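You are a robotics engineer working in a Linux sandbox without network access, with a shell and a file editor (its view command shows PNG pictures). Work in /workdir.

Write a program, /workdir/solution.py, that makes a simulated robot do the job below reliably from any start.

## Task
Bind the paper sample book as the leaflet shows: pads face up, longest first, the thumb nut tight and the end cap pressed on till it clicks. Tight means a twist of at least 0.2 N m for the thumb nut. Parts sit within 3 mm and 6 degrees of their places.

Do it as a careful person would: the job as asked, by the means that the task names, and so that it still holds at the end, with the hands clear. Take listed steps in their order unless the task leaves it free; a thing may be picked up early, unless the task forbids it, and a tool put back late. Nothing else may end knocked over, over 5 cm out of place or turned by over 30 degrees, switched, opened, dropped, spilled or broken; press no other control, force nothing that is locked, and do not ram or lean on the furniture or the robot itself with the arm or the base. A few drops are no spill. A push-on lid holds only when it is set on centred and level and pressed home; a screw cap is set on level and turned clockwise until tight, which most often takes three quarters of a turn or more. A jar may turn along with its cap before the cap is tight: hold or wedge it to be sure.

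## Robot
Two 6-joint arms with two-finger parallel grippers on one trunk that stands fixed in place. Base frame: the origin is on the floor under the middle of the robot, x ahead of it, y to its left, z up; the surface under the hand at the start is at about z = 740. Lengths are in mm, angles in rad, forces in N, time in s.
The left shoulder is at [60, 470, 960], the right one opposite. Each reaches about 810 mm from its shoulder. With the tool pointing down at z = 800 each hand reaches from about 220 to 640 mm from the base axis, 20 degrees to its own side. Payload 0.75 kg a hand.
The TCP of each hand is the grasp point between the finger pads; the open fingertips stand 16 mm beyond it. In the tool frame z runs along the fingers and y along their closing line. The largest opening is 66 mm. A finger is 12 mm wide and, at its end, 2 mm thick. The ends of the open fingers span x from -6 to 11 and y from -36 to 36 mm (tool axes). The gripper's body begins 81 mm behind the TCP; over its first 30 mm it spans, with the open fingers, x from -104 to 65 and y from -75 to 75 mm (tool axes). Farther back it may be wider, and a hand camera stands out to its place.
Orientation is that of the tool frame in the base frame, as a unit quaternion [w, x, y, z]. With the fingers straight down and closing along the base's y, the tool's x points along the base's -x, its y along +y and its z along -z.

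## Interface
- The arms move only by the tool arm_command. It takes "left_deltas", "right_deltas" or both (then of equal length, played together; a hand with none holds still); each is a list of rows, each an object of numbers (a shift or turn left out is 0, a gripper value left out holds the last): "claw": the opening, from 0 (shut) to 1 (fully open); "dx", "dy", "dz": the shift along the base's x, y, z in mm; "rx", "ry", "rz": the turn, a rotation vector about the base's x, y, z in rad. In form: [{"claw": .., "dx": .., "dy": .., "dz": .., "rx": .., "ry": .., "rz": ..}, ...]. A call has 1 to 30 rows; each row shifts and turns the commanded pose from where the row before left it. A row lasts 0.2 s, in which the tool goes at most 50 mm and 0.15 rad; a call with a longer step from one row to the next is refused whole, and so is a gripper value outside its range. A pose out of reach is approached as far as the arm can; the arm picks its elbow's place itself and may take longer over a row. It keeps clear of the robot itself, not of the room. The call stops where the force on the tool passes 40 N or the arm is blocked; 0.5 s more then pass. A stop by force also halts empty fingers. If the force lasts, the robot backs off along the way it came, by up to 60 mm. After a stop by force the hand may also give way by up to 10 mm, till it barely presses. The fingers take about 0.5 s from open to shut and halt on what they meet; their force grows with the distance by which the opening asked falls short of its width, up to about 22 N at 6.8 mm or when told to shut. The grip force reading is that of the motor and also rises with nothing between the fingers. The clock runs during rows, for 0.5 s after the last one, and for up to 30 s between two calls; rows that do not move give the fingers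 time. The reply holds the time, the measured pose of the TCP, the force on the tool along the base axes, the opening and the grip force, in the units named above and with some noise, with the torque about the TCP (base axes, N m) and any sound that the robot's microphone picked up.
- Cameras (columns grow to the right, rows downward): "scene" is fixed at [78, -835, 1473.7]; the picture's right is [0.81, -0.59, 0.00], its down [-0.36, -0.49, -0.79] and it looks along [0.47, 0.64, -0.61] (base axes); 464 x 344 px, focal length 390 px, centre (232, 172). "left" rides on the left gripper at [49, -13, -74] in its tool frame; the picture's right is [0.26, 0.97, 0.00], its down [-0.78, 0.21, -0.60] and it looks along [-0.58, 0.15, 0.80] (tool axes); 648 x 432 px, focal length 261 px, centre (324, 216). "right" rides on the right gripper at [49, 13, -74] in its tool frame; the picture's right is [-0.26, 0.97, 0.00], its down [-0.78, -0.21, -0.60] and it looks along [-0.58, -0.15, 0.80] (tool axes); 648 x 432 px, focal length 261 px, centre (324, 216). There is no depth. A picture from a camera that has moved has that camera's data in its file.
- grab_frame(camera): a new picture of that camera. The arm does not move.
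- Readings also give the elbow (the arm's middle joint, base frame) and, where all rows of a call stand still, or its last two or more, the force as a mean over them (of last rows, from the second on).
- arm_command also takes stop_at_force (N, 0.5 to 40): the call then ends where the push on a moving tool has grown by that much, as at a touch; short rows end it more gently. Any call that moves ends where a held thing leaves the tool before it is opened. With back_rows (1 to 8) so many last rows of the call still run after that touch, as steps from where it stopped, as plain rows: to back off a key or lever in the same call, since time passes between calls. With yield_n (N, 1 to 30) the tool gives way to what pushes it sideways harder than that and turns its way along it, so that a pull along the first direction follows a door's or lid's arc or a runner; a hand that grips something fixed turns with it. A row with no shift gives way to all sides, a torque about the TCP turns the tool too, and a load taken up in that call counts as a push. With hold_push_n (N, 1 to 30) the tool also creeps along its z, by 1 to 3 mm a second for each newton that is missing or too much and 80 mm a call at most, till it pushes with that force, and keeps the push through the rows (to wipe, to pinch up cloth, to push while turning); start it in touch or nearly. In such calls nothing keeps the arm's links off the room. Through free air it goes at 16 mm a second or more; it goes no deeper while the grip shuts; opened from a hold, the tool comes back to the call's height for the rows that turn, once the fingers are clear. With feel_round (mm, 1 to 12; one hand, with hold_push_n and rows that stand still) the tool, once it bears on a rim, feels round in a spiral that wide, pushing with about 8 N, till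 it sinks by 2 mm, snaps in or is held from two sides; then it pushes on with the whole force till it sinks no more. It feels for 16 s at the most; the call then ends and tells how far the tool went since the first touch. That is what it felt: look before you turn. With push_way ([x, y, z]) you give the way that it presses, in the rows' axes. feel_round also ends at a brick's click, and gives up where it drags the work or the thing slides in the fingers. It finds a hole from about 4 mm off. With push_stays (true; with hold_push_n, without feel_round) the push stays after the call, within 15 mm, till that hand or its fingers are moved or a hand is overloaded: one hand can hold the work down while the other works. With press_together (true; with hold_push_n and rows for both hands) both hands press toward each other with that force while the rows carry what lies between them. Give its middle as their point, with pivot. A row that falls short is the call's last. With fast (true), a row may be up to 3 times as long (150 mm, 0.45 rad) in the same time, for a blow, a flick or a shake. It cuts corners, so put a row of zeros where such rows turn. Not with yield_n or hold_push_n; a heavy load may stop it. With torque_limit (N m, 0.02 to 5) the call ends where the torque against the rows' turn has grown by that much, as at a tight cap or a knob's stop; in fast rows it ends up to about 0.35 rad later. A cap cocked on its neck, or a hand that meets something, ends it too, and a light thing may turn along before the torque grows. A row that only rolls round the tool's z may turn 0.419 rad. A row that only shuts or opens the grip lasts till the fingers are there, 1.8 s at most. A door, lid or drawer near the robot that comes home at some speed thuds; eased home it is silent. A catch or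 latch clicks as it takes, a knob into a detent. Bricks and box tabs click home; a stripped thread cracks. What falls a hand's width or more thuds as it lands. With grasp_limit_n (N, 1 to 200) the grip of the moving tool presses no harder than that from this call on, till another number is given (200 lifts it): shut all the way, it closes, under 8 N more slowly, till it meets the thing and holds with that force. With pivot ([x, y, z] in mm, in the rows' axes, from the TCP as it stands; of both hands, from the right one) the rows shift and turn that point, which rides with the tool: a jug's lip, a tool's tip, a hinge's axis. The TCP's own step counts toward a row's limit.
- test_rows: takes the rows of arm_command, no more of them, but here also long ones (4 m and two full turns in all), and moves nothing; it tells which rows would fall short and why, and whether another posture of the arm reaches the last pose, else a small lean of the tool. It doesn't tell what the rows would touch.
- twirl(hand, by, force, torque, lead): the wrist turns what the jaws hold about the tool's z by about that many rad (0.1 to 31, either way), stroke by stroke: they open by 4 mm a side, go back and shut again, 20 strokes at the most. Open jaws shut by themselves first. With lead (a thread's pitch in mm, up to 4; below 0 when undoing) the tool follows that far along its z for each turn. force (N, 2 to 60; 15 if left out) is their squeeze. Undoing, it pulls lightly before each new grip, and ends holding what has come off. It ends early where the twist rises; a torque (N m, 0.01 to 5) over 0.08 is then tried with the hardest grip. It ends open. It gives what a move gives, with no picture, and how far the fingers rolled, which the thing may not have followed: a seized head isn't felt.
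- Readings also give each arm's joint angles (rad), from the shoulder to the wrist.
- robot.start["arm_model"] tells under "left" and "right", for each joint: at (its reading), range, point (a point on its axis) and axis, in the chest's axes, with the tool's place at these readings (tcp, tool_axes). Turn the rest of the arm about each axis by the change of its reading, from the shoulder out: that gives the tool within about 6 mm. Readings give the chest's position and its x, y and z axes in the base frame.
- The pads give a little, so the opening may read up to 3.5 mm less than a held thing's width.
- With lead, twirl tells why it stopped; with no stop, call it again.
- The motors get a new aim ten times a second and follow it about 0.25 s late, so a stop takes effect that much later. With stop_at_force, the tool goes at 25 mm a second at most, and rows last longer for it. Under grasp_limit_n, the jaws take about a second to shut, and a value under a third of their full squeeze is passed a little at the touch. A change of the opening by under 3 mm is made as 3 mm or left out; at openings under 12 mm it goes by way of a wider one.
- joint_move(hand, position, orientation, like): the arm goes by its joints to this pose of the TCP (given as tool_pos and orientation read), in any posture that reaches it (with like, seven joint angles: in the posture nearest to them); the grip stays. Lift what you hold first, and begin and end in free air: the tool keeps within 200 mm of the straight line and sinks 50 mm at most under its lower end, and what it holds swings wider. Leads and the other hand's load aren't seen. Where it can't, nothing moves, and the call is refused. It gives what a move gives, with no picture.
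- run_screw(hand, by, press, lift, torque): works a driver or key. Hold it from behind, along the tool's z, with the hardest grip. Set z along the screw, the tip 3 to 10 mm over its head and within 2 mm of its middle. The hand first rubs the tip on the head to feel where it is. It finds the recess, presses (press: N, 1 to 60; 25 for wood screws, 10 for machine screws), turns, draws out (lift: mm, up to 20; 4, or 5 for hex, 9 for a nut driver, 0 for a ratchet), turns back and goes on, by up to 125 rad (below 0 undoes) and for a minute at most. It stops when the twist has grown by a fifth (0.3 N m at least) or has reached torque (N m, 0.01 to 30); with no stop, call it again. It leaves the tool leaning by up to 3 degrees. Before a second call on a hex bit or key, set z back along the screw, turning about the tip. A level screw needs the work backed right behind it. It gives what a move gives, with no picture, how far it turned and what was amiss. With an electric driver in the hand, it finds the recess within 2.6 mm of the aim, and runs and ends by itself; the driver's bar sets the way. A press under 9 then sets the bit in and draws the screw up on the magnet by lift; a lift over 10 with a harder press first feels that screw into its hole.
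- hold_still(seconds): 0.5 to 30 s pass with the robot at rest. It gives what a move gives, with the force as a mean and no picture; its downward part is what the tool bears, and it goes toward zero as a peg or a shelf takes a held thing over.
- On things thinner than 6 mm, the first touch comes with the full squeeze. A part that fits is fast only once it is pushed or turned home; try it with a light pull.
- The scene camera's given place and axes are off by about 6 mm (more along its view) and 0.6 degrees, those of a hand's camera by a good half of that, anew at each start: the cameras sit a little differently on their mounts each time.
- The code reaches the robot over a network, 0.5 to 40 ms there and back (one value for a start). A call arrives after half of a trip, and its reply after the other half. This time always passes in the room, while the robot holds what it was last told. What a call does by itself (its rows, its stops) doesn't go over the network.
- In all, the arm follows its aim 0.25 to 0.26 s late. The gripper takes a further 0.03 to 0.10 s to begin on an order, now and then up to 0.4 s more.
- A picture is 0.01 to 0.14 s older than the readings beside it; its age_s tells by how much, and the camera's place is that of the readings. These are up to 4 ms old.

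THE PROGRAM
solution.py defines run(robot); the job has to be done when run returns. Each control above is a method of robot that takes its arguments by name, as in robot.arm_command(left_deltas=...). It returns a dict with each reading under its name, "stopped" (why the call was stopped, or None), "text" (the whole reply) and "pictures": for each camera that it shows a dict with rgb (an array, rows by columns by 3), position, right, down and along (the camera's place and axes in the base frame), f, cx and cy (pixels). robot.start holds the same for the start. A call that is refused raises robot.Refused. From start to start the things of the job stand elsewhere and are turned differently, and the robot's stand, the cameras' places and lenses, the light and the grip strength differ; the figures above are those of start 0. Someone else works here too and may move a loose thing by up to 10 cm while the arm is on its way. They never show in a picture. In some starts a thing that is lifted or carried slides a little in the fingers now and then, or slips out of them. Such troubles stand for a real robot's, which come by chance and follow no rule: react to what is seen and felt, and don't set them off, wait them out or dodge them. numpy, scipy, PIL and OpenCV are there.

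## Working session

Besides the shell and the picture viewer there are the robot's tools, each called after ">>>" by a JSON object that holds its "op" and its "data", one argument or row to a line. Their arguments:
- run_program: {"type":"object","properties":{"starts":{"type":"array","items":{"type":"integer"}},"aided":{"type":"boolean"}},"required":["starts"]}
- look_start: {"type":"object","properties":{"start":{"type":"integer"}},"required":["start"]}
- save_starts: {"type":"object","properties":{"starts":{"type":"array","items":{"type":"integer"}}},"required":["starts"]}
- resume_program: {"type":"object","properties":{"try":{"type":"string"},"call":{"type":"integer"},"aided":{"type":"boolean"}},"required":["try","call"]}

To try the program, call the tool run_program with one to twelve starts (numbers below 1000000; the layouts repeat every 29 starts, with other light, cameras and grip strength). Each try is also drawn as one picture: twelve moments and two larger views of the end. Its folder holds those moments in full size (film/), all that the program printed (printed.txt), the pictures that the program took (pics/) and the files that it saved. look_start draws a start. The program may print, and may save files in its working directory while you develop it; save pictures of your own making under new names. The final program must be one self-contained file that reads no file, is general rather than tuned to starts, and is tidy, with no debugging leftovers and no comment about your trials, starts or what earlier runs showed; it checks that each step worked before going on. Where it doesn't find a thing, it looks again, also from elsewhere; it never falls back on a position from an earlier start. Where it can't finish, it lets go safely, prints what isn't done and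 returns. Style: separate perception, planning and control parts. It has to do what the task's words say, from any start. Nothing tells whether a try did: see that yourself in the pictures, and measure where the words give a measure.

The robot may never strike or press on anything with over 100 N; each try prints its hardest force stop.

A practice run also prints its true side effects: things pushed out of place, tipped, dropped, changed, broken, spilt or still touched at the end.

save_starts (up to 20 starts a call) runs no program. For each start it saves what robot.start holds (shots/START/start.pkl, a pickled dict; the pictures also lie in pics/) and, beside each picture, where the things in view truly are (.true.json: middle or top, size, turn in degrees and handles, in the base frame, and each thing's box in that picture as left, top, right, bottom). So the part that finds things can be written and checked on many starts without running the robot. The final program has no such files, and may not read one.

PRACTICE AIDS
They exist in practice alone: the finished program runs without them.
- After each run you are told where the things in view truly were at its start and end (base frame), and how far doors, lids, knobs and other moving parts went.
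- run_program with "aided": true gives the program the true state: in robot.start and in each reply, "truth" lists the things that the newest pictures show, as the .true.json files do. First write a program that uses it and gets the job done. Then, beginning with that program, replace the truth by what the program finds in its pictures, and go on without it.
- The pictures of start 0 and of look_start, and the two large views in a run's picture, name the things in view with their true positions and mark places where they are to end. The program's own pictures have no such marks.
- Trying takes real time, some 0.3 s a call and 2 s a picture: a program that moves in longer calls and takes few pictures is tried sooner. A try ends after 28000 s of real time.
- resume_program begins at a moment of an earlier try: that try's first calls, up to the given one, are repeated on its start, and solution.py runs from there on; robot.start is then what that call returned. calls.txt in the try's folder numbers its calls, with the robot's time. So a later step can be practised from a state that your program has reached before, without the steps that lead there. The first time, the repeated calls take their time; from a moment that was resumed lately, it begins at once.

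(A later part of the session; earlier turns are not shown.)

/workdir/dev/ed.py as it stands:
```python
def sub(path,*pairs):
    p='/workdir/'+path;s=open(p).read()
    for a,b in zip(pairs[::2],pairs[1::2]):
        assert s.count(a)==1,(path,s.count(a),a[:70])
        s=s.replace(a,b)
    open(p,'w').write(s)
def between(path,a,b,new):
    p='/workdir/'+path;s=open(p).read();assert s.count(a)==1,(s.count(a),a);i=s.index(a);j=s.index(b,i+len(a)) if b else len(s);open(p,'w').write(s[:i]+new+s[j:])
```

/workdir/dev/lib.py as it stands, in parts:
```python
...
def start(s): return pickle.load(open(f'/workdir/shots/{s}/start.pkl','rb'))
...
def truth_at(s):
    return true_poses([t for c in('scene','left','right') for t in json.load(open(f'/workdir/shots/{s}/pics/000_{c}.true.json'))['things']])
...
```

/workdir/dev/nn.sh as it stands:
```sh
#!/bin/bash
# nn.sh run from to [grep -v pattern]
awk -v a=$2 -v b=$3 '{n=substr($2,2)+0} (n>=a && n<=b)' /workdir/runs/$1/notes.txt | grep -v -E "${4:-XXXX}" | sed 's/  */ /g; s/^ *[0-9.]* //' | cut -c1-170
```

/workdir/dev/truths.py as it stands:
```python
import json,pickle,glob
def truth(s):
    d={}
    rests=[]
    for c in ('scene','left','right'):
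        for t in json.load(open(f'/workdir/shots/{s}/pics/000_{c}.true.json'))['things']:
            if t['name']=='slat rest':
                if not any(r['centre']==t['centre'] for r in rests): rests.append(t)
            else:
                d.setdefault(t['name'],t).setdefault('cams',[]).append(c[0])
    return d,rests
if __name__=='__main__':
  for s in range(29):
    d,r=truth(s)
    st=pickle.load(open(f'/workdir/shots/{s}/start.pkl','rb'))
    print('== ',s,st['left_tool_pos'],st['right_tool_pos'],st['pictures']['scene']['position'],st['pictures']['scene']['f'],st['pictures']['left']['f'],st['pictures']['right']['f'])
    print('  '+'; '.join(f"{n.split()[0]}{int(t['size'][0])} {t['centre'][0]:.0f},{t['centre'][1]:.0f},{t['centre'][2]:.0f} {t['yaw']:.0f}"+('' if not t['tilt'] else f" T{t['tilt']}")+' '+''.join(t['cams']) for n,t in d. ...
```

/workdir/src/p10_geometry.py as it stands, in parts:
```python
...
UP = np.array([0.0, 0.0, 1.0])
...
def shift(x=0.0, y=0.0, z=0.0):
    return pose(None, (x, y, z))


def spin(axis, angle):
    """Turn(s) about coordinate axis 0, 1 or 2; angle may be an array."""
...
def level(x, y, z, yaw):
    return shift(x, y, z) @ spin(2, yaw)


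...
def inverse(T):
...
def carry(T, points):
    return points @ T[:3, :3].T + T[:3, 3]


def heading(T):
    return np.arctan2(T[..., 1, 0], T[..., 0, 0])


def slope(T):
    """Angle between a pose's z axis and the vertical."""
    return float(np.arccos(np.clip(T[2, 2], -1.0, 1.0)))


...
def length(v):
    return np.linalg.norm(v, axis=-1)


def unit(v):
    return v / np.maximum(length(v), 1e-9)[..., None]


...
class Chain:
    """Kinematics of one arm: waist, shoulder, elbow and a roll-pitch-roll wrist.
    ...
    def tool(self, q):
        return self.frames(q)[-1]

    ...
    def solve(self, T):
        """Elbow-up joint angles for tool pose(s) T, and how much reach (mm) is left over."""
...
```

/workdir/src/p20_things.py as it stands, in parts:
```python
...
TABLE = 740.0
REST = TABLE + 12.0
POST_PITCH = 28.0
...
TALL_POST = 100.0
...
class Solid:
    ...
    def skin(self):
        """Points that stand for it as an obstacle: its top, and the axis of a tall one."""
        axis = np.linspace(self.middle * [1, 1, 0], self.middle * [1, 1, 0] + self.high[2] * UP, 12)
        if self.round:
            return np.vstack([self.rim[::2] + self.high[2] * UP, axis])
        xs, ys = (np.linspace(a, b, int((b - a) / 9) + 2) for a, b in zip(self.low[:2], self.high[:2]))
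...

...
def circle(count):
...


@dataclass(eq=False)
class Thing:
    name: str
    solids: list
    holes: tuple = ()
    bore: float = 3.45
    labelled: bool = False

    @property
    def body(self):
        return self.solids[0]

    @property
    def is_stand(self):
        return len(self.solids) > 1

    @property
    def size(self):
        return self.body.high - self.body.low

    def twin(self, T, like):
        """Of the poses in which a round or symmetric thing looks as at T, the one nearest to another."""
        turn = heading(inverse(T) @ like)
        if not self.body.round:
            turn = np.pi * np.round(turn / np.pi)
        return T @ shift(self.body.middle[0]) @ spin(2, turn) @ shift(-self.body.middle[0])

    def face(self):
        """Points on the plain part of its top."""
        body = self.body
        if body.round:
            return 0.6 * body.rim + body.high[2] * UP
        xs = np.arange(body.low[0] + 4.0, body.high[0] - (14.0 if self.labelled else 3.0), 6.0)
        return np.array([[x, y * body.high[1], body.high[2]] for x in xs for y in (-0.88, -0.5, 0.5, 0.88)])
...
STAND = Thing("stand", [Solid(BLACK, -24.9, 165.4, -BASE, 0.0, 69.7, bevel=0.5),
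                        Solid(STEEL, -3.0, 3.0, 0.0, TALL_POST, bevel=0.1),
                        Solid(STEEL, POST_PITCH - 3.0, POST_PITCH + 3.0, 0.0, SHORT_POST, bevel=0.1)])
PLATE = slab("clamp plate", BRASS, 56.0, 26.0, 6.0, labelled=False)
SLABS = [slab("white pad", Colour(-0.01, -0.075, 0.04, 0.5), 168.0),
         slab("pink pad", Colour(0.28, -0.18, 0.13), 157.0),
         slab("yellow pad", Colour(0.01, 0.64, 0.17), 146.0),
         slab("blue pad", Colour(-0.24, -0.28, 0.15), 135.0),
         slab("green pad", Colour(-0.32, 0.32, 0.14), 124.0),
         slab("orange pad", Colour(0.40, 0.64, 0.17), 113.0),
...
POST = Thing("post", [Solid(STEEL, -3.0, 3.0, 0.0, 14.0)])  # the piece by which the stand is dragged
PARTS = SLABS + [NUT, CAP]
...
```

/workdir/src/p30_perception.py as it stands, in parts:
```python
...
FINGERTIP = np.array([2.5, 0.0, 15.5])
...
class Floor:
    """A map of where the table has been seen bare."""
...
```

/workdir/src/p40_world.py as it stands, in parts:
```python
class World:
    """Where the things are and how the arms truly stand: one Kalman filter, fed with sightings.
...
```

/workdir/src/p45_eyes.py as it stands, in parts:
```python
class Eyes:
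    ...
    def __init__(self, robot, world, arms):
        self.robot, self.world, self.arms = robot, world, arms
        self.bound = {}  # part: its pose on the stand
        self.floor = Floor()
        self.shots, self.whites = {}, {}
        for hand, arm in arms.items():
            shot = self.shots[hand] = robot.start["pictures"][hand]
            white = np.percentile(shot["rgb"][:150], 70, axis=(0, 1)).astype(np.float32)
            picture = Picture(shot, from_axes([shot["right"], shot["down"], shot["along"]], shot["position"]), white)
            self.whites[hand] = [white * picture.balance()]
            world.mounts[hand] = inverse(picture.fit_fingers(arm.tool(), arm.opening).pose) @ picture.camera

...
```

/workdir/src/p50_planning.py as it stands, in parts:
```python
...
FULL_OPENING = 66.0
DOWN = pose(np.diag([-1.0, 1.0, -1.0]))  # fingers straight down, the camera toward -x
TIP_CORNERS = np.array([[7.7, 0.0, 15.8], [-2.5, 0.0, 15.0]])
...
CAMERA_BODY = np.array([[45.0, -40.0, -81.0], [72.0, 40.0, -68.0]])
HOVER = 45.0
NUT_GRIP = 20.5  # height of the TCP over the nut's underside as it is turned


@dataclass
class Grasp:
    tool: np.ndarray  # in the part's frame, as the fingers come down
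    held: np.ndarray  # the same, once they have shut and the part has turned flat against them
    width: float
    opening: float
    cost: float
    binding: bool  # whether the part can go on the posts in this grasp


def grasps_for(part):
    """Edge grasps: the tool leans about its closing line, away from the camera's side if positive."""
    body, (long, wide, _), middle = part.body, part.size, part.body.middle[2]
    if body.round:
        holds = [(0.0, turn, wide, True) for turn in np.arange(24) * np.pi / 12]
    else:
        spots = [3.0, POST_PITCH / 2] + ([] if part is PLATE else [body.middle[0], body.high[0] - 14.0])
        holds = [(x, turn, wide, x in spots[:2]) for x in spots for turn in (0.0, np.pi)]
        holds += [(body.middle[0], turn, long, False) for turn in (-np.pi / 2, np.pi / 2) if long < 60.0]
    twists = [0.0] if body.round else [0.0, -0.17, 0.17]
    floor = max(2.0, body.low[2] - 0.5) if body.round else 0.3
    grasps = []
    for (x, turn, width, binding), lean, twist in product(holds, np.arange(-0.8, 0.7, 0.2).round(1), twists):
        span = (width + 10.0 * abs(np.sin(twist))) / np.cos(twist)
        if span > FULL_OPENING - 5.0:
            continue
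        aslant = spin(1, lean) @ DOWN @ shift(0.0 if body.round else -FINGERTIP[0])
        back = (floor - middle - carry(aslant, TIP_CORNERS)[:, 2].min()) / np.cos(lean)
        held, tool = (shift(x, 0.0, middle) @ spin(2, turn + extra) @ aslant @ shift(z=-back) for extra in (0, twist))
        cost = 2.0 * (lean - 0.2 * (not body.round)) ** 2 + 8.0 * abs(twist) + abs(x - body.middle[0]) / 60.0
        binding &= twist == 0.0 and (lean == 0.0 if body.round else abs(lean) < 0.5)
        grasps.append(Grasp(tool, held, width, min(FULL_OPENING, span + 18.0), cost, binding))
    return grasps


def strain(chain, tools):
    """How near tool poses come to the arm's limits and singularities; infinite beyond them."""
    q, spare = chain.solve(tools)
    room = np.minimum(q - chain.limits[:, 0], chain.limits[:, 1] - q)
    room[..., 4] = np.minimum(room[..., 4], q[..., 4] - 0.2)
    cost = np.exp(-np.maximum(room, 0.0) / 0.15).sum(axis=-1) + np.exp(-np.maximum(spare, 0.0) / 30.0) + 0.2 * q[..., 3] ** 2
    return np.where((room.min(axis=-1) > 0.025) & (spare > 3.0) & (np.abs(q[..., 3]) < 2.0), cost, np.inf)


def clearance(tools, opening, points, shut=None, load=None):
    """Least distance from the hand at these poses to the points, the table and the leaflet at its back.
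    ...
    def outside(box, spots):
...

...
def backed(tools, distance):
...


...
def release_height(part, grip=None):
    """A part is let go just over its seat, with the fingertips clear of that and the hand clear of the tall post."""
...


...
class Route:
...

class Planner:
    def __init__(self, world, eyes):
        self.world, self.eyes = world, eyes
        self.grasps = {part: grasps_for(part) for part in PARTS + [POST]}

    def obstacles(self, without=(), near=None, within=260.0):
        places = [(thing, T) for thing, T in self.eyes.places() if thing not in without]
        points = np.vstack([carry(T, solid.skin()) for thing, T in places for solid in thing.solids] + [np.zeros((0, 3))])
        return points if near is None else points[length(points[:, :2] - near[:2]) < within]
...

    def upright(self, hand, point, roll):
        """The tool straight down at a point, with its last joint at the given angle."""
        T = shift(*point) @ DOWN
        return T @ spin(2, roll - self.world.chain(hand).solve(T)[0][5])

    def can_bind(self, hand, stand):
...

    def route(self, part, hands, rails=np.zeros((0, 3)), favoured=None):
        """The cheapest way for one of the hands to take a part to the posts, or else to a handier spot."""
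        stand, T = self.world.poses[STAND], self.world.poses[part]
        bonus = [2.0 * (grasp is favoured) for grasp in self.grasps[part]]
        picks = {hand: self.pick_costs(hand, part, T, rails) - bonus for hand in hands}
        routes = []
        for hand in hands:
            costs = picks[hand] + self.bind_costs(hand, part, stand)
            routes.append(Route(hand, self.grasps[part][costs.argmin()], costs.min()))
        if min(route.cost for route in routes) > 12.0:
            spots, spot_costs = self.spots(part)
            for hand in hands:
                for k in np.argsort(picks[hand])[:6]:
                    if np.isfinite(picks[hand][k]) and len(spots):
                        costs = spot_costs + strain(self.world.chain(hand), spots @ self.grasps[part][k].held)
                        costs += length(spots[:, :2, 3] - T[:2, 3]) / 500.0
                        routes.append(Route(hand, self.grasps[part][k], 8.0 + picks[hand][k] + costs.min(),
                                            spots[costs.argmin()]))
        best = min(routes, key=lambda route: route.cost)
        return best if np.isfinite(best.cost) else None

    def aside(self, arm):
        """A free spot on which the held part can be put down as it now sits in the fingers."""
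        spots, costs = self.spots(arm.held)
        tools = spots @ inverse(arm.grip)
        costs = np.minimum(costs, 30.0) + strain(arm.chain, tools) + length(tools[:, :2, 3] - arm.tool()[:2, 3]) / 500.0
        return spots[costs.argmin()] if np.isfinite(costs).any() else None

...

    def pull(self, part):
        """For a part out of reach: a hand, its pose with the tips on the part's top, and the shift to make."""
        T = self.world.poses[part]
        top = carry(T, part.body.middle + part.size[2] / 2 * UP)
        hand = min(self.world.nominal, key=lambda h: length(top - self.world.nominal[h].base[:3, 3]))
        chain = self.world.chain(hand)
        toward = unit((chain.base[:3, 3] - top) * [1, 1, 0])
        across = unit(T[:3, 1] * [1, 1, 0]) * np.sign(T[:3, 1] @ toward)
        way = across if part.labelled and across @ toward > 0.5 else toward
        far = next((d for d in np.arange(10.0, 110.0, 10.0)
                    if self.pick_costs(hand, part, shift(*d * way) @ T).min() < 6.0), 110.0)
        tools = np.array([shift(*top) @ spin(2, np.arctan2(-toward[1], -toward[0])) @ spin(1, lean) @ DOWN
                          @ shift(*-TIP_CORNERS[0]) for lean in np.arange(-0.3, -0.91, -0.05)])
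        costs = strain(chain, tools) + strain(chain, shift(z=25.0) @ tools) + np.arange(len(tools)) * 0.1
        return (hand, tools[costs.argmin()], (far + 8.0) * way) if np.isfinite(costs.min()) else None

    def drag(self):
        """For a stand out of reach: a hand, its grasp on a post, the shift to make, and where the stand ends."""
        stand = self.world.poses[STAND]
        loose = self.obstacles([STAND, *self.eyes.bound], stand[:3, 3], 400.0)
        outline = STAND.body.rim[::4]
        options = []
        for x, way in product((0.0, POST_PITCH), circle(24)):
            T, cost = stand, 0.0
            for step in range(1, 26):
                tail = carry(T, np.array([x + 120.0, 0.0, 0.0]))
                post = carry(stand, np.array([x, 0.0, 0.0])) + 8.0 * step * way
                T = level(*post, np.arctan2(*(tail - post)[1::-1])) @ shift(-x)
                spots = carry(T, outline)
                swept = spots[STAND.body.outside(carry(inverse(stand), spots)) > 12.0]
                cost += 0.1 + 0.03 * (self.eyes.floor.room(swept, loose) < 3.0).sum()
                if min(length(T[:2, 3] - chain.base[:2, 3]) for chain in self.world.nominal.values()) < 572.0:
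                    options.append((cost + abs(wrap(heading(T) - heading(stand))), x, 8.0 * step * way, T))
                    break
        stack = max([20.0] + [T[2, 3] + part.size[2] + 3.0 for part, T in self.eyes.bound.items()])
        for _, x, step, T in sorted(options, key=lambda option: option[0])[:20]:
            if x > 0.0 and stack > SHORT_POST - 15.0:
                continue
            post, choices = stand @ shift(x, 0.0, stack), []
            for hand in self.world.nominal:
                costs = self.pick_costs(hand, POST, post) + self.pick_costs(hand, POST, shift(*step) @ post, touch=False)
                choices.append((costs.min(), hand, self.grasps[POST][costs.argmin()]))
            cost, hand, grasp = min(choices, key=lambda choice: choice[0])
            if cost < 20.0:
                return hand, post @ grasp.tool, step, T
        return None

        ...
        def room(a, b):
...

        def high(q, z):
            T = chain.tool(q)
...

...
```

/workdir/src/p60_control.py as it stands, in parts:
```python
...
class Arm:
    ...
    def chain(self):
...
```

```bash
cd /workdir && cp -r src old/src_024 && cd dev && python3 - <<'E'
from ed import *
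sub('src/p50_planning.py',
'''HOVER = 45.0
''','''HAND_CORNERS = np.array([[0.0, 75, -81], [0, -75, -81], [55, 0, -65], [-104, 0, -111], [-28, 0, -81], [0, 0, 0]])
TRUNK = (192.0, 866.0)  # the robot keeps its hands ahead of this x while they are below this z
HOVER = 45.0
''',
'''def strain(chain, tools):
    """How near tool poses come to the arm's limits and singularities; infinite beyond them."""
    q, spare = chain.solve(tools)
''','''def strain(chain, tools, reserve=12.0):
    """How near tool poses come to the arm's limits and singularities; infinite beyond them."""
    q, spare = chain.solve(tools)
    corners = HAND_CORNERS @ np.swapaxes(tools[..., :3, :3], -1, -2) + tools[..., None, :3, 3]
    apart = np.minimum((corners[..., ::2] - TRUNK).max(axis=-1).min(axis=-1),
                       length(tools[..., :2, 3] - chain.base[:2, 3]) - 215.0)
''',
'''    cost = np.exp(-np.maximum(room, 0.0) / 0.15).sum(axis=-1) + np.exp(-np.maximum(spare, 0.0) / 30.0) + 0.2 * q[..., 3] ** 2
    return np.where((room.min(axis=-1) > 0.025) & (spare > 3.0) & (np.abs(q[..., 3]) < 2.0), cost, np.inf)
''','''    cost = (np.exp(-np.maximum(room, 0.0) / 0.15).sum(axis=-1) + np.exp(-np.maximum(spare, 0.0) / 30.0)
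            + np.exp(-np.maximum(apart, 0.0) / 15.0) + 0.2 * q[..., 3] ** 2)
    return np.where((room.min(axis=-1) > 0.025) & (spare > reserve) & (apart > 0.0) & (np.abs(q[..., 3]) < 2.0), cost, np.inf)
''')
E
cat > r5.py <<'E'
from lib import *
import truths
def fake(s):
    st=start(s);W=World({h:Chain(st['arm_model'][h],st['chest position']) for h in('left','right')});W.poses=truth_at(s)
    class E:
        bound={};floor=Floor()
        def places(s): return list(W.poses.items())
    e=E();e.floor.bare[:]=1;e.floor.bare[e.floor.cells[...,0]<195]=0
    for r in truths.truth(s)[1]:
        T=level(*r['centre'],np.radians(r['yaw']));c=carry(inverse(T),e.floor.cells.reshape(-1,3)).reshape(e.floor.cells.shape)
        e.floor.bare[(np.abs(c[...,0])<r['size'][0]/2)&(np.abs(c[...,1])<r['size'][1]/2)]=0
    return W,Planner(W,e)
if __name__=='__main__':
  for s in range(29):
    W,P=fake(s);out=[]
    if not any(P.can_bind(h,W.poses[STAND]) for h in W.nominal):
        d=P.drag();out.append('drag '+(f'{d[0]} {d[2][:2].round()}' if d else 'NONE'))
        if d: W.poses[STAND]=d[-1]
    for p in PARTS:
        if p not in W.poses: continue
        r=P.route(p,list(W.nominal))
        tw=r and abs(np.sin(heading(r.grasp.tool@inverse(r.grasp.tool)))) 
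        out.append(p.name[:3]+(':NONE' if r is None else f":{r.hand[0]}{'s' if r.spot is not None else ''}{r.cost:.0f}"+('T' if not np.allclose(r.grasp.tool,getattr(r.grasp,'held',r.grasp.tool)) else '')))
        del W.poses[p]
    print(s,' '.join(out))
E
python3 -c "
import truths;print(truths.truth(0)[1][0])"; python3 r5.py
```

```text
{'name': 'slat rest', 'centre': [470.0, 132.0, 746.0], 'size': [56.0, 250.0, 12.0], 'yaw': -77.0, 'tilt': 0, 'foot_top_z': [740.0, 752.0], 'box': [113, 141, 186, 185]}
0 whi:ls11 pin:rs15T yel:r2 blu:ls11 gre:ls10 ora:r2 pur:ls11 cre:r1 red:NONE cov:NONE cla:r1 thu:rs9 end:r0
1 whi:ls12 pin:rs14T yel:r1 blu:ls15T gre:r2 ora:r1 pur:ls10 cre:r1 red:ls10 cov:ls10 cla:r1 thu:ls11 end:rs11
2 whi:ls12 pin:NONE yel:r2 blu:rs17T gre:ls11 ora:r2 pur:ls11 cre:r1 red:ls11 cov:ls11 cla:rs10 thu:r2 end:rs10
3 drag right [-125.  -72.] whi:ls14 pin:rs13 yel:r5 blu:ls13 gre:ls13 ora:r3 pur:ls13 cre:r2 red:ls12 cov:ls12 cla:r2 thu:r2 end:ls12
4 whi:rs12 pin:rs14T yel:r1 blu:rs11 gre:ls10 ora:r1 pur:ls10 cre:r1 red:ls10 cov:ls10 cla:r1 thu:rs10
5 whi:ls13 pin:rs12 yel:r2 blu:NONE gre:ls11 ora:r2 pur:ls11 cre:r1 red:ls14T cov:ls11 cla:rs13T thu:ls10 end:rs12
6 drag left [-35.  20.] whi:l3 pin:rs15T yel:rs11 blu:NONE gre:l2 ora:rs11 pur:l2 cre:rs11 red:ls13T cov:l2 cla:rs11 thu:rs11 end:l2
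7 drag right [ -6. -23.] whi:ls11 pin:r2 yel:r2 blu:ls13 gre:ls10 ora:r1 pur:ls10 cre:r1 red:ls10 cov:ls10 cla:r3 thu:rs11
8 whi:ls13 pin:rs14T yel:r1 blu:NONE gre:ls11 ora:r1 pur:ls10 cre:r1 red:ls12 cov:ls10 cla:r1 thu:rs10 end:rs9
9 drag right [-31.  -8.] whi:ls14 pin:r3 yel:r2 blu:NONE gre:ls12 ora:r2 pur:ls12 cre:r2 red:ls12 cov:ls12 cla:rs13T thu:rs13 end:ls13
10 whi:l3 pin:r2 yel:r1 blu:rs13 gre:l3 ora:r1 pur:l3 cre:r1 red:NONE cov:l3 cla:r1 thu:rs10
11 drag right [-28. -16.] whi:l5 pin:rs12 yel:r2 blu:ls17T gre:l4 ora:r2 pur:l3 cre:r2 red:ls12 cov:l3 cla:r2 thu:rs12 end:rs13
12 whi:rs14 pin:r2 yel:r1 blu:ls14 gre:r4 ora:r1 pur:ls13 cre:r1 red:ls13 cov:ls13 cla:rs12 thu:rs11 end:r0
13 whi:ls12 pin:r3 yel:r2 blu:ls13 gre:ls11 ora:r2 pur:ls12 cre:r2 red:NONE cov:ls13 cla:r2 thu:rs11 end:r1
14 whi:ls12 pin:rs15T yel:r2 blu:ls14 gre:ls11 ora:r2 pur:ls11 cre:r1 red:NONE cov:ls11 cla:r1 thu:rs10 end:r0
15 whi:ls12 pin:r3 yel:r1 blu:rs14 gre:ls11 ora:r1 pur:ls11 cre:r1 red:NONE cov:ls11 cla:r1 thu:rs10 end:r0
16 whi:r5 pin:r3 yel:r2 blu:rs39T gre:r2 ora:r2 pur:ls11 cre:r2 red:ls14T cov:ls11 cla:r1 thu:ls9 end:r1
17 whi:ls12 pin:rs14T yel:r2 blu:ls14 gre:ls11 ora:r2 pur:ls11 cre:r2 red:ls11 cov:ls11 cla:r1 thu:rs9 end:r1
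18 drag left [-16.  28.] whi:l3 pin:NONE yel:rs12 blu:NONE gre:l2 ora:rs12 pur:l2 cre:rs12 red:l3 cov:l2 cla:rs12 thu:l2 end:rs12
19 whi:l3 pin:r3 yel:r2 blu:NONE gre:l2 ora:r2 cre:r2 red:NONE cov:l2 cla:r3 thu:ls10
20 whi:ls12 pin:rs12 yel:r2 blu:ls13 gre:ls11 ora:r1 pur:ls11 cre:r1 red:ls12 cov:ls11 cla:r1 thu:rs11 end:r0
21 drag right [-51.  51.] whi:l3 pin:rs12 yel:rs11 blu:NONE gre:l2 ora:rs11 pur:l2 cre:rs11 red:l3 cov:l2 cla:rs12 thu:rs12 end:rs10
22 whi:rs12 pin:r4 yel:r1 blu:rs13 gre:r3 ora:r1 pur:ls11 cre:r1 red:ls11 cov:ls10 cla:r2 thu:rs10 end:r0
23 whi:ls12 pin:rs13 yel:r1 blu:NONE gre:ls10 ora:r1 pur:ls10 cre:r1 red:NONE cov:ls10 cla:r1 thu:rs10
24 drag right [-62. -36.] whi:ls12 pin:rs12 yel:r4 blu:ls16T gre:ls11 ora:r4 pur:ls11 cre:r2 red:ls11 cov:ls11 cla:r2 thu:rs11 end:r2
25 whi:rs12 pin:r2 yel:r1 blu:rs13 gre:r2 ora:r1 pur:ls11 cre:r1 red:ls12 cov:ls11 cla:r2 thu:rs10
26 drag right [-20.  35.] whi:l2 pin:NONE yel:r2 blu:l3 gre:l2 ora:r2 pur:l2 cre:r2 red:ls14T cov:l2 cla:r2 thu:rs11 end:rs11
27 whi:ls12 pin:r3 yel:r2 blu:ls14 gre:ls11 ora:r2 pur:ls11 cre:r1 red:ls12 cov:ls11 cla:r1 thu:r0 end:r0
28 whi:ls12 pin:rs14 yel:r1 blu:rs13 gre:ls10 ora:r1 pur:ls10 cre:r1 red:ls10 cov:ls10 cla:r1 thu:rs14 end:r1
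```

```bash
cd /workdir/dev && python3 - <<'E'
from ed import *
P='src/p50_planning.py'
between(P,'@dataclass\nclass Grasp:','def strain(','''@dataclass(eq=False)
class Grasp:
    tool: np.ndarray  # in the part's frame
    width: float
    cost: float
    binding: bool  # whether the part can go on the posts in this grasp

    @property
    def opening(self):
        return min(FULL_OPENING, self.width + 18.0)


def grasps_for(part):
    """Edge grasps: the tool leans about its closing line, away from the camera's side if positive."""
    body, (long, wide, _), middle = part.body, part.size, part.body.middle[2]
    if body.round:
        holds = [(0.0, turn, wide, True) for turn in np.arange(24) * np.pi / 12]
    else:
        spots = [3.0, POST_PITCH / 2] + ([25.0] if part is PLATE else [body.middle[0], body.high[0] - 14.0])
        holds = [(x, turn, wide, x in spots[:2] or part is PLATE) for x in spots for turn in (0.0, np.pi)]
        holds += [(body.middle[0], turn, long, False) for turn in (-np.pi / 2, np.pi / 2) if long < 60.0]
    floor = max(2.0, body.low[2] - 0.5) if body.round else 0.3
    grasps = []
    for (x, turn, width, binding), lean in product(holds, np.arange(-0.8, 0.7, 0.2).round(1)):
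        aslant = spin(1, lean) @ DOWN @ shift(0.0 if body.round else -FINGERTIP[0])
        back = (floor - middle - carry(aslant, TIP_CORNERS)[:, 2].min()) / np.cos(lean)
        cost = 2.0 * (lean - 0.2 * (not body.round)) ** 2 + abs(x - body.middle[0]) / 60.0
        binding &= lean == 0.0 if body.round else abs(lean) < 0.5
        grasps.append(Grasp(shift(x, 0.0, middle) @ spin(2, turn) @ aslant @ shift(z=-back), width, cost, binding))
    return grasps


''')
sub(P,'reserve=12.0','reserve=14.0')
between(P,'class Planner:','    def upright(','''@dataclass
class Pull:
    hand: str
    tool: np.ndarray  # with the fingertips on the part's top
    step: np.ndarray
    blocker: Thing  # what has to be taken out of the way first, if anything


class Planner:
    def __init__(self, world, eyes):
        self.world, self.eyes = world, eyes
        self.grasps = {part: grasps_for(part) for part in PARTS + [POST]}
        self.setbacks = {}  # part: grasps that have failed on it where it lies

    def obstacles(self, without=(), near=None, within=260.0):
        places = [(thing, T) for thing, T in self.eyes.places() if thing not in without]
        points = np.vstack([carry(T, solid.skin()) for thing, T in places for solid in thing.solids] + [np.zeros((0, 3))])
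        return points if near is None else points[length(points[:, :2] - near[:2]) < within]

    def pick_costs(self, hand, part, T, points=None):
        """What each of a part's grasps costs a hand where the part lies at T, among obstacles if those are given."""
        chain, grasps = self.world.chain(hand), self.grasps[part]
        held = np.array([grasp.tool for grasp in grasps])
        tools = T @ held
        costs = strain(chain, tools) + 0.3 * strain(chain, backed(tools, HOVER), 6.0) + [grasp.cost for grasp in grasps]
        for failed in self.setbacks.get(part, []):
            costs += 2.0 * (np.abs(held[:, :3, 1] @ failed.tool[:3, 1]) > 0.9) + [grasp is failed for grasp in grasps]
        fit = np.flatnonzero(np.isfinite(costs))
        if len(fit) and points is not None:
            tools = tools[fit]
            openings, widths = np.array([[grasps[k].opening, grasps[k].width] for k in fit]).T
            foot, rails = carry(T, part.body.rim)[:, 2].min(), self.eyes.rails
            room = clearance(tools, openings, np.vstack([points, rails[rails[:, 2] > foot + 3.0]]), widths)
            tips = (tools[:, 2, :3] @ TIP_CORNERS.T).min(axis=1) + tools[:, 2, 3] - np.abs(tools[:, 2, 1]) * openings / 2
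            sunk = np.maximum(0.0, min(TABLE, foot) - tips)
            costs[fit] += np.where((room > 1.0) & (sunk < 2.6), 4.0 * np.exp(-np.abs(room) / 4.0) + 1.5 * sunk, np.inf)
        return costs

    def bind_costs(self, hand, part, stand):
        """What it costs a hand to bring a part down the posts in each of its grasps."""
        chain, grasps = self.world.chain(hand), self.grasps[part]
        held = np.array([grasp.tool for grasp in grasps])
        costs = np.where([grasp.binding for grasp in grasps], 0.0, np.inf)
        for height in (release_height(part), TALL_POST + 25.0):
            if part.body.round:
                costs += strain(chain, self.upright(hand, carry(stand, height * UP) + held[0, 2, 3] * UP, 0.0))
            else:
                costs += strain(chain, stand @ shift(z=height) @ held)
        if not part.body.round:
            costs += 1.5 * (held[:, 0, 0] > 0)  # the tall post is best seen on the camera's side
            costs += (held @ np.r_[FINGERTIP, 1.0])[:, 0] / 8.0  # a touch on the post tilts a part that is held far from it
        return costs

''')
sub(P,'''spots = [3.0, POST_PITCH / 2] + ([25.0] if part is PLATE else''','''spots = [3.0, POST_PITCH / 2] + ([25.0] if part is PLATE else''',
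"x in spots[:2] or part is PLATE)","x in spots[:2])")
between(P,'    def route(','    def aside(','''    def route(self, part, hands, to_posts=True, favoured=None):
        """The cheapest way for one of the hands to take a part to the posts, or else to a handier spot."""
        stand, T, grasps = self.world.poses[STAND], self.world.poses[part], self.grasps[part]
        bonus = [2.0 * (grasp is favoured) for grasp in grasps]
        picks = {hand: self.pick_costs(hand, part, T, self.obstacles([part], T[:3, 3])) - bonus for hand in hands}
        routes = []
        for hand in hands if to_posts else ():
            costs = picks[hand] + self.bind_costs(hand, part, stand)
            routes.append(Route(hand, grasps[costs.argmin()], costs.min()))
        if all(route.cost > 12.0 for route in routes):
            spots, spot_costs = self.spots(part)
            for hand in hands:
                for k in np.argsort(picks[hand])[:6]:
                    if np.isfinite(picks[hand][k]) and len(spots):
                        costs = spot_costs + strain(self.world.chain(hand), spots @ grasps[k].tool)
                        costs += length(spots[:, :2, 3] - T[:2, 3]) / 500.0
                        routes.append(Route(hand, grasps[k], 8.0 + picks[hand][k] + costs.min(), spots[costs.argmin()]))
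        return min((route for route in routes if np.isfinite(route.cost)), key=lambda route: route.cost, default=None)

''')
between(P,'    def pull(','    def drag(','''    def fingertips_on(self, part):
        """A hand and its pose with the fingertips on a part's top, if one reaches there."""
        T = self.world.poses[part]
        top = carry(T, part.body.middle + part.size[2] / 2 * UP)
        hand = min(self.world.nominal, key=lambda h: length(top - self.world.nominal[h].base[:3, 3]))
        chain = self.world.chain(hand)
        outward = np.arctan2(*(top - chain.base[:3, 3])[1::-1])
        leans, turns = np.array(list(product(np.arange(-0.9, 0.0, 0.1), np.arange(-2, 4) * np.pi / 6))).T
        tools = shift(*top) @ spin(2, outward + turns) @ spin(1, leans) @ DOWN @ shift(*-TIP_CORNERS[0])
        costs = (3.0 * strain(chain, tools, 6.0) + strain(chain, shift(z=25.0) @ tools, 3.0) - leans + 0.5 * np.abs(turns)
                 + np.exp(-clearance(tools, 20.0, self.obstacles([part], top)) / 3.0))
        return (hand, tools[costs.argmin()]) if np.isfinite(costs.min()) else None

    def pull(self, part, staying=()):
        """For a part that no hand can take where it lies: how to slide it to where one can."""
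        T, touch = self.world.poses[part], self.fingertips_on(part)
        middle, rim = carry(T, part.body.middle), carry(T, part.body.rim[::3])
        on_rest = rim[:, 2].min() > (TABLE + REST) / 2
        ways = unit(T[:3, 1] * [[1, 1, 0], [-1, -1, 0]]) if on_rest else circle(12)
        near = [other for other, P in self.world.poses.items() if other not in (part, STAND, *staying)
                and length(carry(P, other.body.middle) - middle) < 150.0]
        options = []
        for blocker, way in product([None] + near, ways) if touch else ():
            points, cost = self.obstacles([part, blocker], middle, 320.0), 4.0 * (blocker is not None)
            for far in np.arange(8.0, 130.0, 8.0):
                end, swept = shift(*far * way) @ T, rim + far * way
                gap, before = (part.body.outside(carry(inverse(P), points) * [1, 1, 0]).min(initial=99.0) for P in (end, T))
                if gap < min(6.0, before):
                    break
                swept = swept[part.body.outside(carry(inverse(T), swept) * [1, 1, 0]) > 10.0]
                cost += 0.15 + (0.0 if on_rest else 0.3 * (self.eyes.floor.room(swept, points) < 3.0).sum())
                options.append((cost + self.pick_costs(touch[0], part, end, points).min(), far * way, blocker))
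        cost, step, blocker = min(options, key=lambda option: option[0], default=(np.inf, None, None))
        return Pull(*touch, step, blocker) if np.isfinite(cost) else None

''')
sub(P,'''                costs = self.pick_costs(hand, POST, post) + self.pick_costs(hand, POST, shift(*step) @ post, touch=False)
''','''                costs = self.pick_costs(hand, POST, post, self.obstacles()) + self.pick_costs(hand, POST, shift(*step) @ post)
''')
sub('src/p45_eyes.py','''        self.floor = Floor()
''','''        self.floor = Floor()
        self.rails = np.zeros((0, 3))  # points on the rests near the part in work
''')
E
grep -n "def drag" -A32 ../src/p50_planning.py | head -5
cat > r5.py <<'E'
from lib import *
import truths
def fake(s):
    st=start(s);W=World({h:Chain(st['arm_model'][h],st['chest position']) for h in('left','right')});W.poses=truth_at(s)
    class E:
        bound={};floor=Floor();rails=np.zeros((0,3))
        def places(s): return list(W.poses.items())
    e=E();e.floor.bare[:]=1;e.floor.bare[e.floor.cells[...,0]<195]=0
    for r in truths.truth(s)[1]:
        T=level(*r['centre'],np.radians(r['yaw']));c=carry(inverse(T),e.floor.cells.reshape(-1,3)).reshape(e.floor.cells.shape)
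        e.floor.bare[(np.abs(c[...,0])<r['size'][0]/2)&(np.abs(c[...,1])<r['size'][1]/2)]=0
    return W,Planner(W,e)
def att(W,P,p,out,waiting=()):
    r=P.route(p,list(W.nominal),not waiting)
    if r is None:
        t=time.time();u=P.pull(p,waiting)
        if u is None: out.append(p.name[:3]+':NOPULL');return True
        if u.blocker: out.append(f'[{p.name[:3]}<');att(W,P,u.blocker,out,(*waiting,p));out.append(']');return False
        out.append(f"{p.name[:3]}:PULL{length(u.step):.0f}(l{np.pi-slope(u.tool):.1f} sp{W.chain(u.hand).solve(u.tool)[1]:.0f} {time.time()-t:.0f}s)");W.poses[p]=shift(*u.step)@W.poses[p];return False
    out.append(p.name[:3]+f":{r.hand[0]}{'s' if r.spot is not None else ''}{r.cost:.0f}")
    if r.spot is not None: W.poses[p]=r.spot;return False
    return True
if __name__=='__main__':
  for s in map(int,sys.argv[1:]) if sys.argv[1:] else range(29):
    W,P=fake(s);out=[]
    if not any(P.can_bind(h,W.poses[STAND]) for h in W.nominal):
        d=P.drag();out.append('drag '+(f'{d[0]} {d[2][:2].round()}' if d else 'NONE'))
        if d: W.poses[STAND]=d[-1]
    for p in PARTS:
        if p not in W.poses: continue
        for k in range(8):
            if att(W,P,p,out): break
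        del W.poses[p]
    print(s,' '.join(o for o in out if len(o)>6 or ':' not in o),flush=True)
E

```

```text
259:    def drag(self):
260-        """For a stand out of reach: a hand, its grasp on a post, the shift to make, and where the stand ends."""
261-        stand = self.world.poses[STAND]
262-        loose = self.obstacles([STAND, *self.eyes.bound], stand[:3, 3], 400.0)
263-        outline = STAND.body.rim[::4]
```

```bash
cd /workdir/dev && python3 - <<'E'
from ed import *
P='src/p50_planning.py'
sub(P,'< 572.0:','< 552.0:','for step in range(1, 26):','for step in range(1, 30):',
'''                choices.append((costs.min(), hand''','''                costs -= [3.0 * abs((post @ grasp.tool)[:3, 1] @ unit(step)) for grasp in self.grasps[POST]]  # a jaw pushes it
                choices.append((costs.min(), hand''',
'''            if cost < 20.0:
                return hand, post''','''            if np.isfinite(cost):
                return hand, post''')
E
time python3 r5.py
```

```text
0 whi:ls11 [pin< ora:rs11 ] pin:PULL56(l0.5 sp62 0s) blu:ls11 gre:ls10 pur:ls11 [red< cov:PULL56(l0.5 sp80 0s) ] [red< cov:ls11 ] red:PULL128(l0.7 sp30 0s) red:ls13 thu:rs9
1 whi:ls12 pin:PULL8(l0.4 sp77 0s) pin:rs13 blu:ls16 pur:ls10 red:ls10 cov:ls10 thu:ls11 end:rs11
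2 whi:ls12 pin:NOPULL blu:PULL80(l0.6 sp54 0s) blu:ls12 gre:ls11 pur:ls11 red:ls11 cov:ls11 cla:rs10 end:rs10
3 drag left [-139.  -80.] whi:ls13 pin:rs13 yel:rs11 blu:ls13 gre:ls12 pur:ls12 red:ls12 cov:ls12 end:ls11
4 whi:rs12 pin:PULL16(l0.4 sp70 0s) pin:rs14 blu:rs11 gre:ls10 pur:ls10 red:ls10 cov:ls10 thu:rs10
5 whi:ls13 pin:rs12 blu:PULL88(l0.7 sp40 0s) blu:ls13 gre:ls11 pur:ls11 red:PULL8(l0.5 sp70 0s) red:ls14 cov:ls11 cla:rs13 thu:ls10 end:rs12
6 drag left [-48.  28.] pin:PULL8(l0.4 sp63 0s) pin:rs14 yel:rs11 blu:PULL80(l0.6 sp45 0s) ora:rs11 cre:rs11 red:PULL8(l0.4 sp85 0s) cla:rs11 thu:rs10
7 drag right [-20. -35.] whi:ls11 blu:ls13 gre:ls10 pur:ls10 red:ls10 cov:ls10 thu:rs10
8 whi:ls13 pin:PULL16(l0.5 sp76 0s) pin:rs14 blu:PULL88(l0.8 sp39 0s) blu:ls12 gre:ls11 pur:ls10 red:ls12 cov:ls10 thu:rs10 end:rs9
9 drag left [-42. -24.] whi:ls14 blu:PULL88(l0.7 sp50 0s) blu:ls13 gre:ls12 pur:ls12 red:ls12 cov:ls11 cla:rs14 thu:rs12 end:ls12
10 blu:rs13 [red< cov:ls12 ] red:PULL104(l0.7 sp45 0s) thu:rs10
11 drag left [-34. -34.] pin:rs12 blu:PULL56(l0.5 sp57 0s) blu:ls14 red:ls13 thu:rs11 end:rs13
12 whi:rs14 blu:ls14 gre:rs11 pur:ls13 red:ls13 cov:ls13 cla:rs12 thu:rs11
13 whi:ls12 blu:ls13 gre:ls11 pur:ls12 [red< cov:ls14 ] red:PULL120(l0.7 sp39 0s) red:ls12 thu:rs11
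14 whi:ls12 [pin< ora:rs11 ] pin:PULL56(l0.5 sp58 0s) pin:rs12 blu:ls14 gre:ls11 pur:ls11 [red< cov:ls11 ] red:PULL80(l0.6 sp50 0s) red:ls12 thu:rs10
15 whi:ls12 blu:rs14 gre:ls11 pur:ls11 [red< cov:ls11 ] red:PULL96(l0.6 sp63 0s) red:ls14 thu:rs10
16 blu:PULL88(l0.6 sp46 0s) pur:ls11 red:PULL8(l0.5 sp54 0s) red:ls14 cov:ls11 thu:ls9
17 whi:ls12 pin:PULL16(l0.4 sp66 0s) pin:rs14 blu:ls14 gre:ls11 pur:ls11 red:ls11 cov:ls11 thu:rs9
18 drag right [-24.  42.] [pin< ora:rs12 ] pin:PULL64(l0.5 sp52 0s) pin:rs13 yel:rs12 blu:PULL80(l0.6 sp59 0s) cre:rs11 cla:rs11 end:rs11
19 blu:PULL80(l0.6 sp46 0s) [red< cov:ls10 ] red:PULL88(l0.5 sp53 0s) thu:ls10
20 whi:ls12 pin:rs12 blu:ls13 gre:ls11 pur:ls11 red:ls12 cov:ls11 thu:rs11
21 drag right [-62.  62.] pin:rs12 yel:rs11 blu:PULL80(l0.6 sp51 0s) ora:rs11 cre:rs11 cla:rs12 thu:rs12 end:rs10
22 whi:rs12 blu:rs13 pur:ls11 red:ls11 cov:ls10 thu:rs10
23 whi:ls12 pin:rs13 blu:PULL88(l0.7 sp46 0s) blu:ls12 gre:ls10 pur:ls10 [red< cov:ls10 ] red:PULL72(l0.6 sp63 0s) red:ls12 thu:rs10
24 drag right [-68. -68.] whi:ls12 pin:rs12 blu:PULL72(l0.6 sp46 0s) blu:ls12 gre:ls11 ora:rs10 pur:ls11 red:ls11 cov:ls11
25 whi:rs12 blu:rs13 pur:ls11 red:ls12 cov:ls11 thu:rs10
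26 drag right [-17. -62.] [pin< ora:rs10 ] pin:PULL48(l0.4 sp66 0s) red:PULL16(l0.5 sp62 0s) red:ls14 end:rs10
27 whi:ls12 blu:ls14 gre:ls11 pur:ls11 red:ls12 cov:ls11
28 whi:ls12 pin:rs14 blu:rs13 gre:ls10 pur:ls10 red:ls10 cov:ls10 thu:rs14
real	0m48.047s
user	0m47.339s
sys	0m0.765s
```

```bash
cd /workdir/dev && python3 - <<'E'
from r5 import *
W,P=fake(2);p=SLABS[1];T=W.poses[p]
for q in SLABS[1:3]+[SLABS[5]]: print(q.name,carry(W.poses[q],q.body.middle),np.degrees(heading(W.poses[q])))
print(P.fingertips_on(p))
for h in W.nominal:
  for d in (0,20,40,60,80,100,120):
    way=T[:3,1]*-np.sign(T[0,1]);print(h,d,P.pick_costs(h,p,shift(*d*way)@T).min())
E
```

```text
pink pad [ 670.  -286.   755.5] -82.0
yellow pad [ 504.  -321.   755.5] -76.0
orange pad [ 587.  -303.   755.5] -82.0
('right', array([[  -0.84,   -0.29,    0.46,  669.22],
       [  -0.25,    0.96,    0.14, -286.24],
       [  -0.48,    0.  ,   -0.88,  776.56],
       [   0.  ,    0.  ,    0.  ,    1.  ]]))
left 0 inf
left 20 inf
left 40 inf
left 60 inf
left 80 inf
left 100 inf
left 120 inf
right 0 inf
right 20 inf
right 40 1.716250662078437
right 60 0.7910160554801421
right 80 0.42767722311233214
right 100 0.24806769091748476
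right 120 0.15472812197825284
```

```bash
cd /workdir/dev && python3 - <<'E'
from ed import *
P='src/p50_planning.py'
between(P,'    def pull(','    def drag(','''    def pull(self, part, staying=()):
        """For a part that no hand can take where it lies: how to slide it to where one can."""
        T, touch = self.world.poses[part], self.fingertips_on(part)
        middle, rim = carry(T, part.body.middle), carry(T, part.body.rim[::3])
        on_rest = rim[:, 2].min() > (TABLE + REST) / 2
        ways = unit(T[:3, 1] * [[1, 1, 0], [-1, -1, 0]]) if on_rest else circle(12)
        loose = {other: carry(P, other.body.skin()) for other, P in self.world.poses.items()
                 if other not in (part, STAND, *staying)}

        def gaps(step, points):
            return part.body.outside(carry(inverse(T), points - step) * [1, 1, 0])

        options = []
        for cleared, way in product(([], list(loose)), ways) if touch else ():
            points, cost = self.obstacles([part, *cleared], middle, 320.0), 4.0 * bool(cleared)
            for step in np.arange(8.0, 140.0, 8.0)[:, None] * way:
                if (gaps(step, points) < np.minimum(6.0, gaps(0.0, points))).any():
                    break
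                swept = (rim + step)[gaps(-step, rim) > 10.0]
                cost += 0.15 + (0.0 if on_rest else 0.3 * (self.eyes.floor.room(swept, points) < 3.0).sum())
                both = [self.pick_costs(touch[0], part, shift(*step - short * way) @ T, points).min() for short in (0.0, 7.0)]
                options.append((cost + max(both), step, cleared))
        cost, step, cleared = min(options, key=lambda option: option[0], default=(np.inf, None, []))
        blocker = min(cleared, key=lambda other: min(gaps(k * step, loose[other]).min() for k in (0.5, 1.0)), default=None)
        return Pull(*touch, step, blocker) if np.isfinite(cost) else None

''')
E
time python3 r5.py | sed -E 's/ [a-z]{3}:[lr]s[0-9]+//g; s/\(l[^)]*\)//g'
```

```text
0 [pin< ] pin:PULL64 [red< cov:PULL64 ] [red< ] red:PULL136
1 pin:PULL16
2 [pin< ] [pin< ] pin:PULL72 blu:PULL88
3 drag left [-139.  -80.]
4 pin:PULL24
5 blu:PULL96 red:PULL16
6 drag left [-48.  28.] pin:PULL16 blu:PULL88 red:PULL16
7 drag right [-20. -35.]
8 [pin< ] pin:PULL56 blu:PULL96
9 drag left [-42. -24.] blu:PULL88
10 [red< ] red:PULL112
11 drag left [-34. -34.] blu:PULL64
12
13 [red< ] red:PULL128
14 [pin< ] pin:PULL64 [red< ] red:PULL88
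15 [red< ] red:PULL104
16 blu:PULL88 red:PULL8
17 [pin< ] pin:PULL56
18 drag right [-24.  42.] [pin< ] pin:PULL72 blu:PULL80
19 blu:PULL88 [red< ] red:PULL96
20
21 drag right [-62.  62.] blu:PULL88
22
23 blu:PULL96 [red< ] red:PULL80
24 drag right [-68. -68.] blu:PULL80
25
26 drag right [-17. -62.] [pin< ] pin:PULL56 [red< ] red:PULL56
27
28
real	0m42.983s
user	0m42.444s
sys	0m0.666s
```

```bash
cd /workdir/dev && grep -n "pull" ../runs/023_start0/notes.txt | head; n=$(grep -m1 "> pull" ../runs/023_start0/notes.txt | sed -E 's/.*#([0-9]+).*/\1/'); ./nn.sh 023_start0 $n $((n+22)) 'observe'; grep -n "drag" ../runs/023_start{3,6}/notes.txt | head
```

```text
141: 107.4 #95   > pull pink
612: 459.1 #399  > pull red
#95 < on_stand white [ 0.43 0.11 2.02 -0.38 -0.08 0.02]
#95 < check_seat True
#95 checkpoint pink
#95 > bind pink
#95 > pull pink
#95 > inspect R pink (684.8,-285.4,776.5 y-163.3 s28.6)
#99 < inspect pic
#102 < move R (683.9,-285.6,784.6 y-163.2 s25.8) [-1.46 -0.44 -3.01 -0.12 0.27 0.01] [0.90 -0.20 5.90]
#103 < move R (683.9,-285.6,774.1 y-163.2 s25.8) [ 3.49 0.38 3.05 0.24 -0.56 -0.01] [3.70 2.50 4.30]
#104 T pink [ 676. -291. 755. -92. 0.] -> [ 659. -291. 755. -89. 0.]
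#104 < move R (665.9,-285.1,774.1 y-163.2 s25.8) [ 1.39 0.04 2.41 0.14 -0.37 -0.02] [11.30 2.30 -5.50]
#105 < move R (667.3,-285.1,806.5 y-163.2 s26.2) [-0.66 1.3 -1.97 0.13 0.61 0.05] [0.40 -1.00 -7.90]
#105 > inspect R pink
#109 < inspect pic
#109 > approach R pink route[right c15.0 x137 lean23 turn-10 w48 (308.0,-376.5,740.0 y90.0 s0.0)]
#109 > inspect R pink (667.4,-357.0,767.2 y81.5 s22.9)
#112 < inspect pic
#115 < approach route[right c13.1 x137 lean23 turn-10 w48 (308.0,-376.5,740.0 y90.0 s0.0)]
#115 > pick R pink x137 lean23 turn-10 w48
#116 < move R (666.4,-363.0,780.1 y81.6 s22.9) [ 0.22 1.08 -1.82 -0.01 0.16 0.5 ] [-24.10 -1.50 5.30]
#117 < move R (666.8,-360.3,773.6 y81.6 s22.9) [ 0.14 1.26 -0.22 0.15 -0.01 0.29] [-2.40 0.00 4.50]
../runs/023_start3/notes.txt:69:  51.2 #51   > drag_stand L (608.0,-4.5,792.5 y152.3 s45.8) [-170.    -45.55    0.  ] (470.4,-73.1,754.0 y141.3 s0.0)
../runs/023_start3/notes.txt:82:  77.0 #68   > drag_stand R (465.9,-49.1,793.4 y-85.8 s34.4) [-34.64 -20.     0.  ] (458.5,-63.5,754.0 y174.2 s0.0)
../runs/023_start3/notes.txt:95: 100.4 #86   > drag_stand R (452.1,-59.9,793.4 y-87.9 s34.4) [-23.18  -6.21   0.  ] (456.6,-58.0,754.0 y179.2 s0.0)
../runs/023_start3/notes.txt:107: 124.2 #104  > drag_stand R (467.8,-68.3,790.8 y103.4 s22.9) [-8.  0.  0.] (458.8,-64.2,754.0 y178.3 s0.0)
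../runs/023_start6/notes.txt:78:  51.0 #51   > drag_stand L (443.7,67.9,790.8 y-74.0 s22.9) [-8.  0.  0.] (436.9,64.0,754.0 y0.9 s0.0)
```

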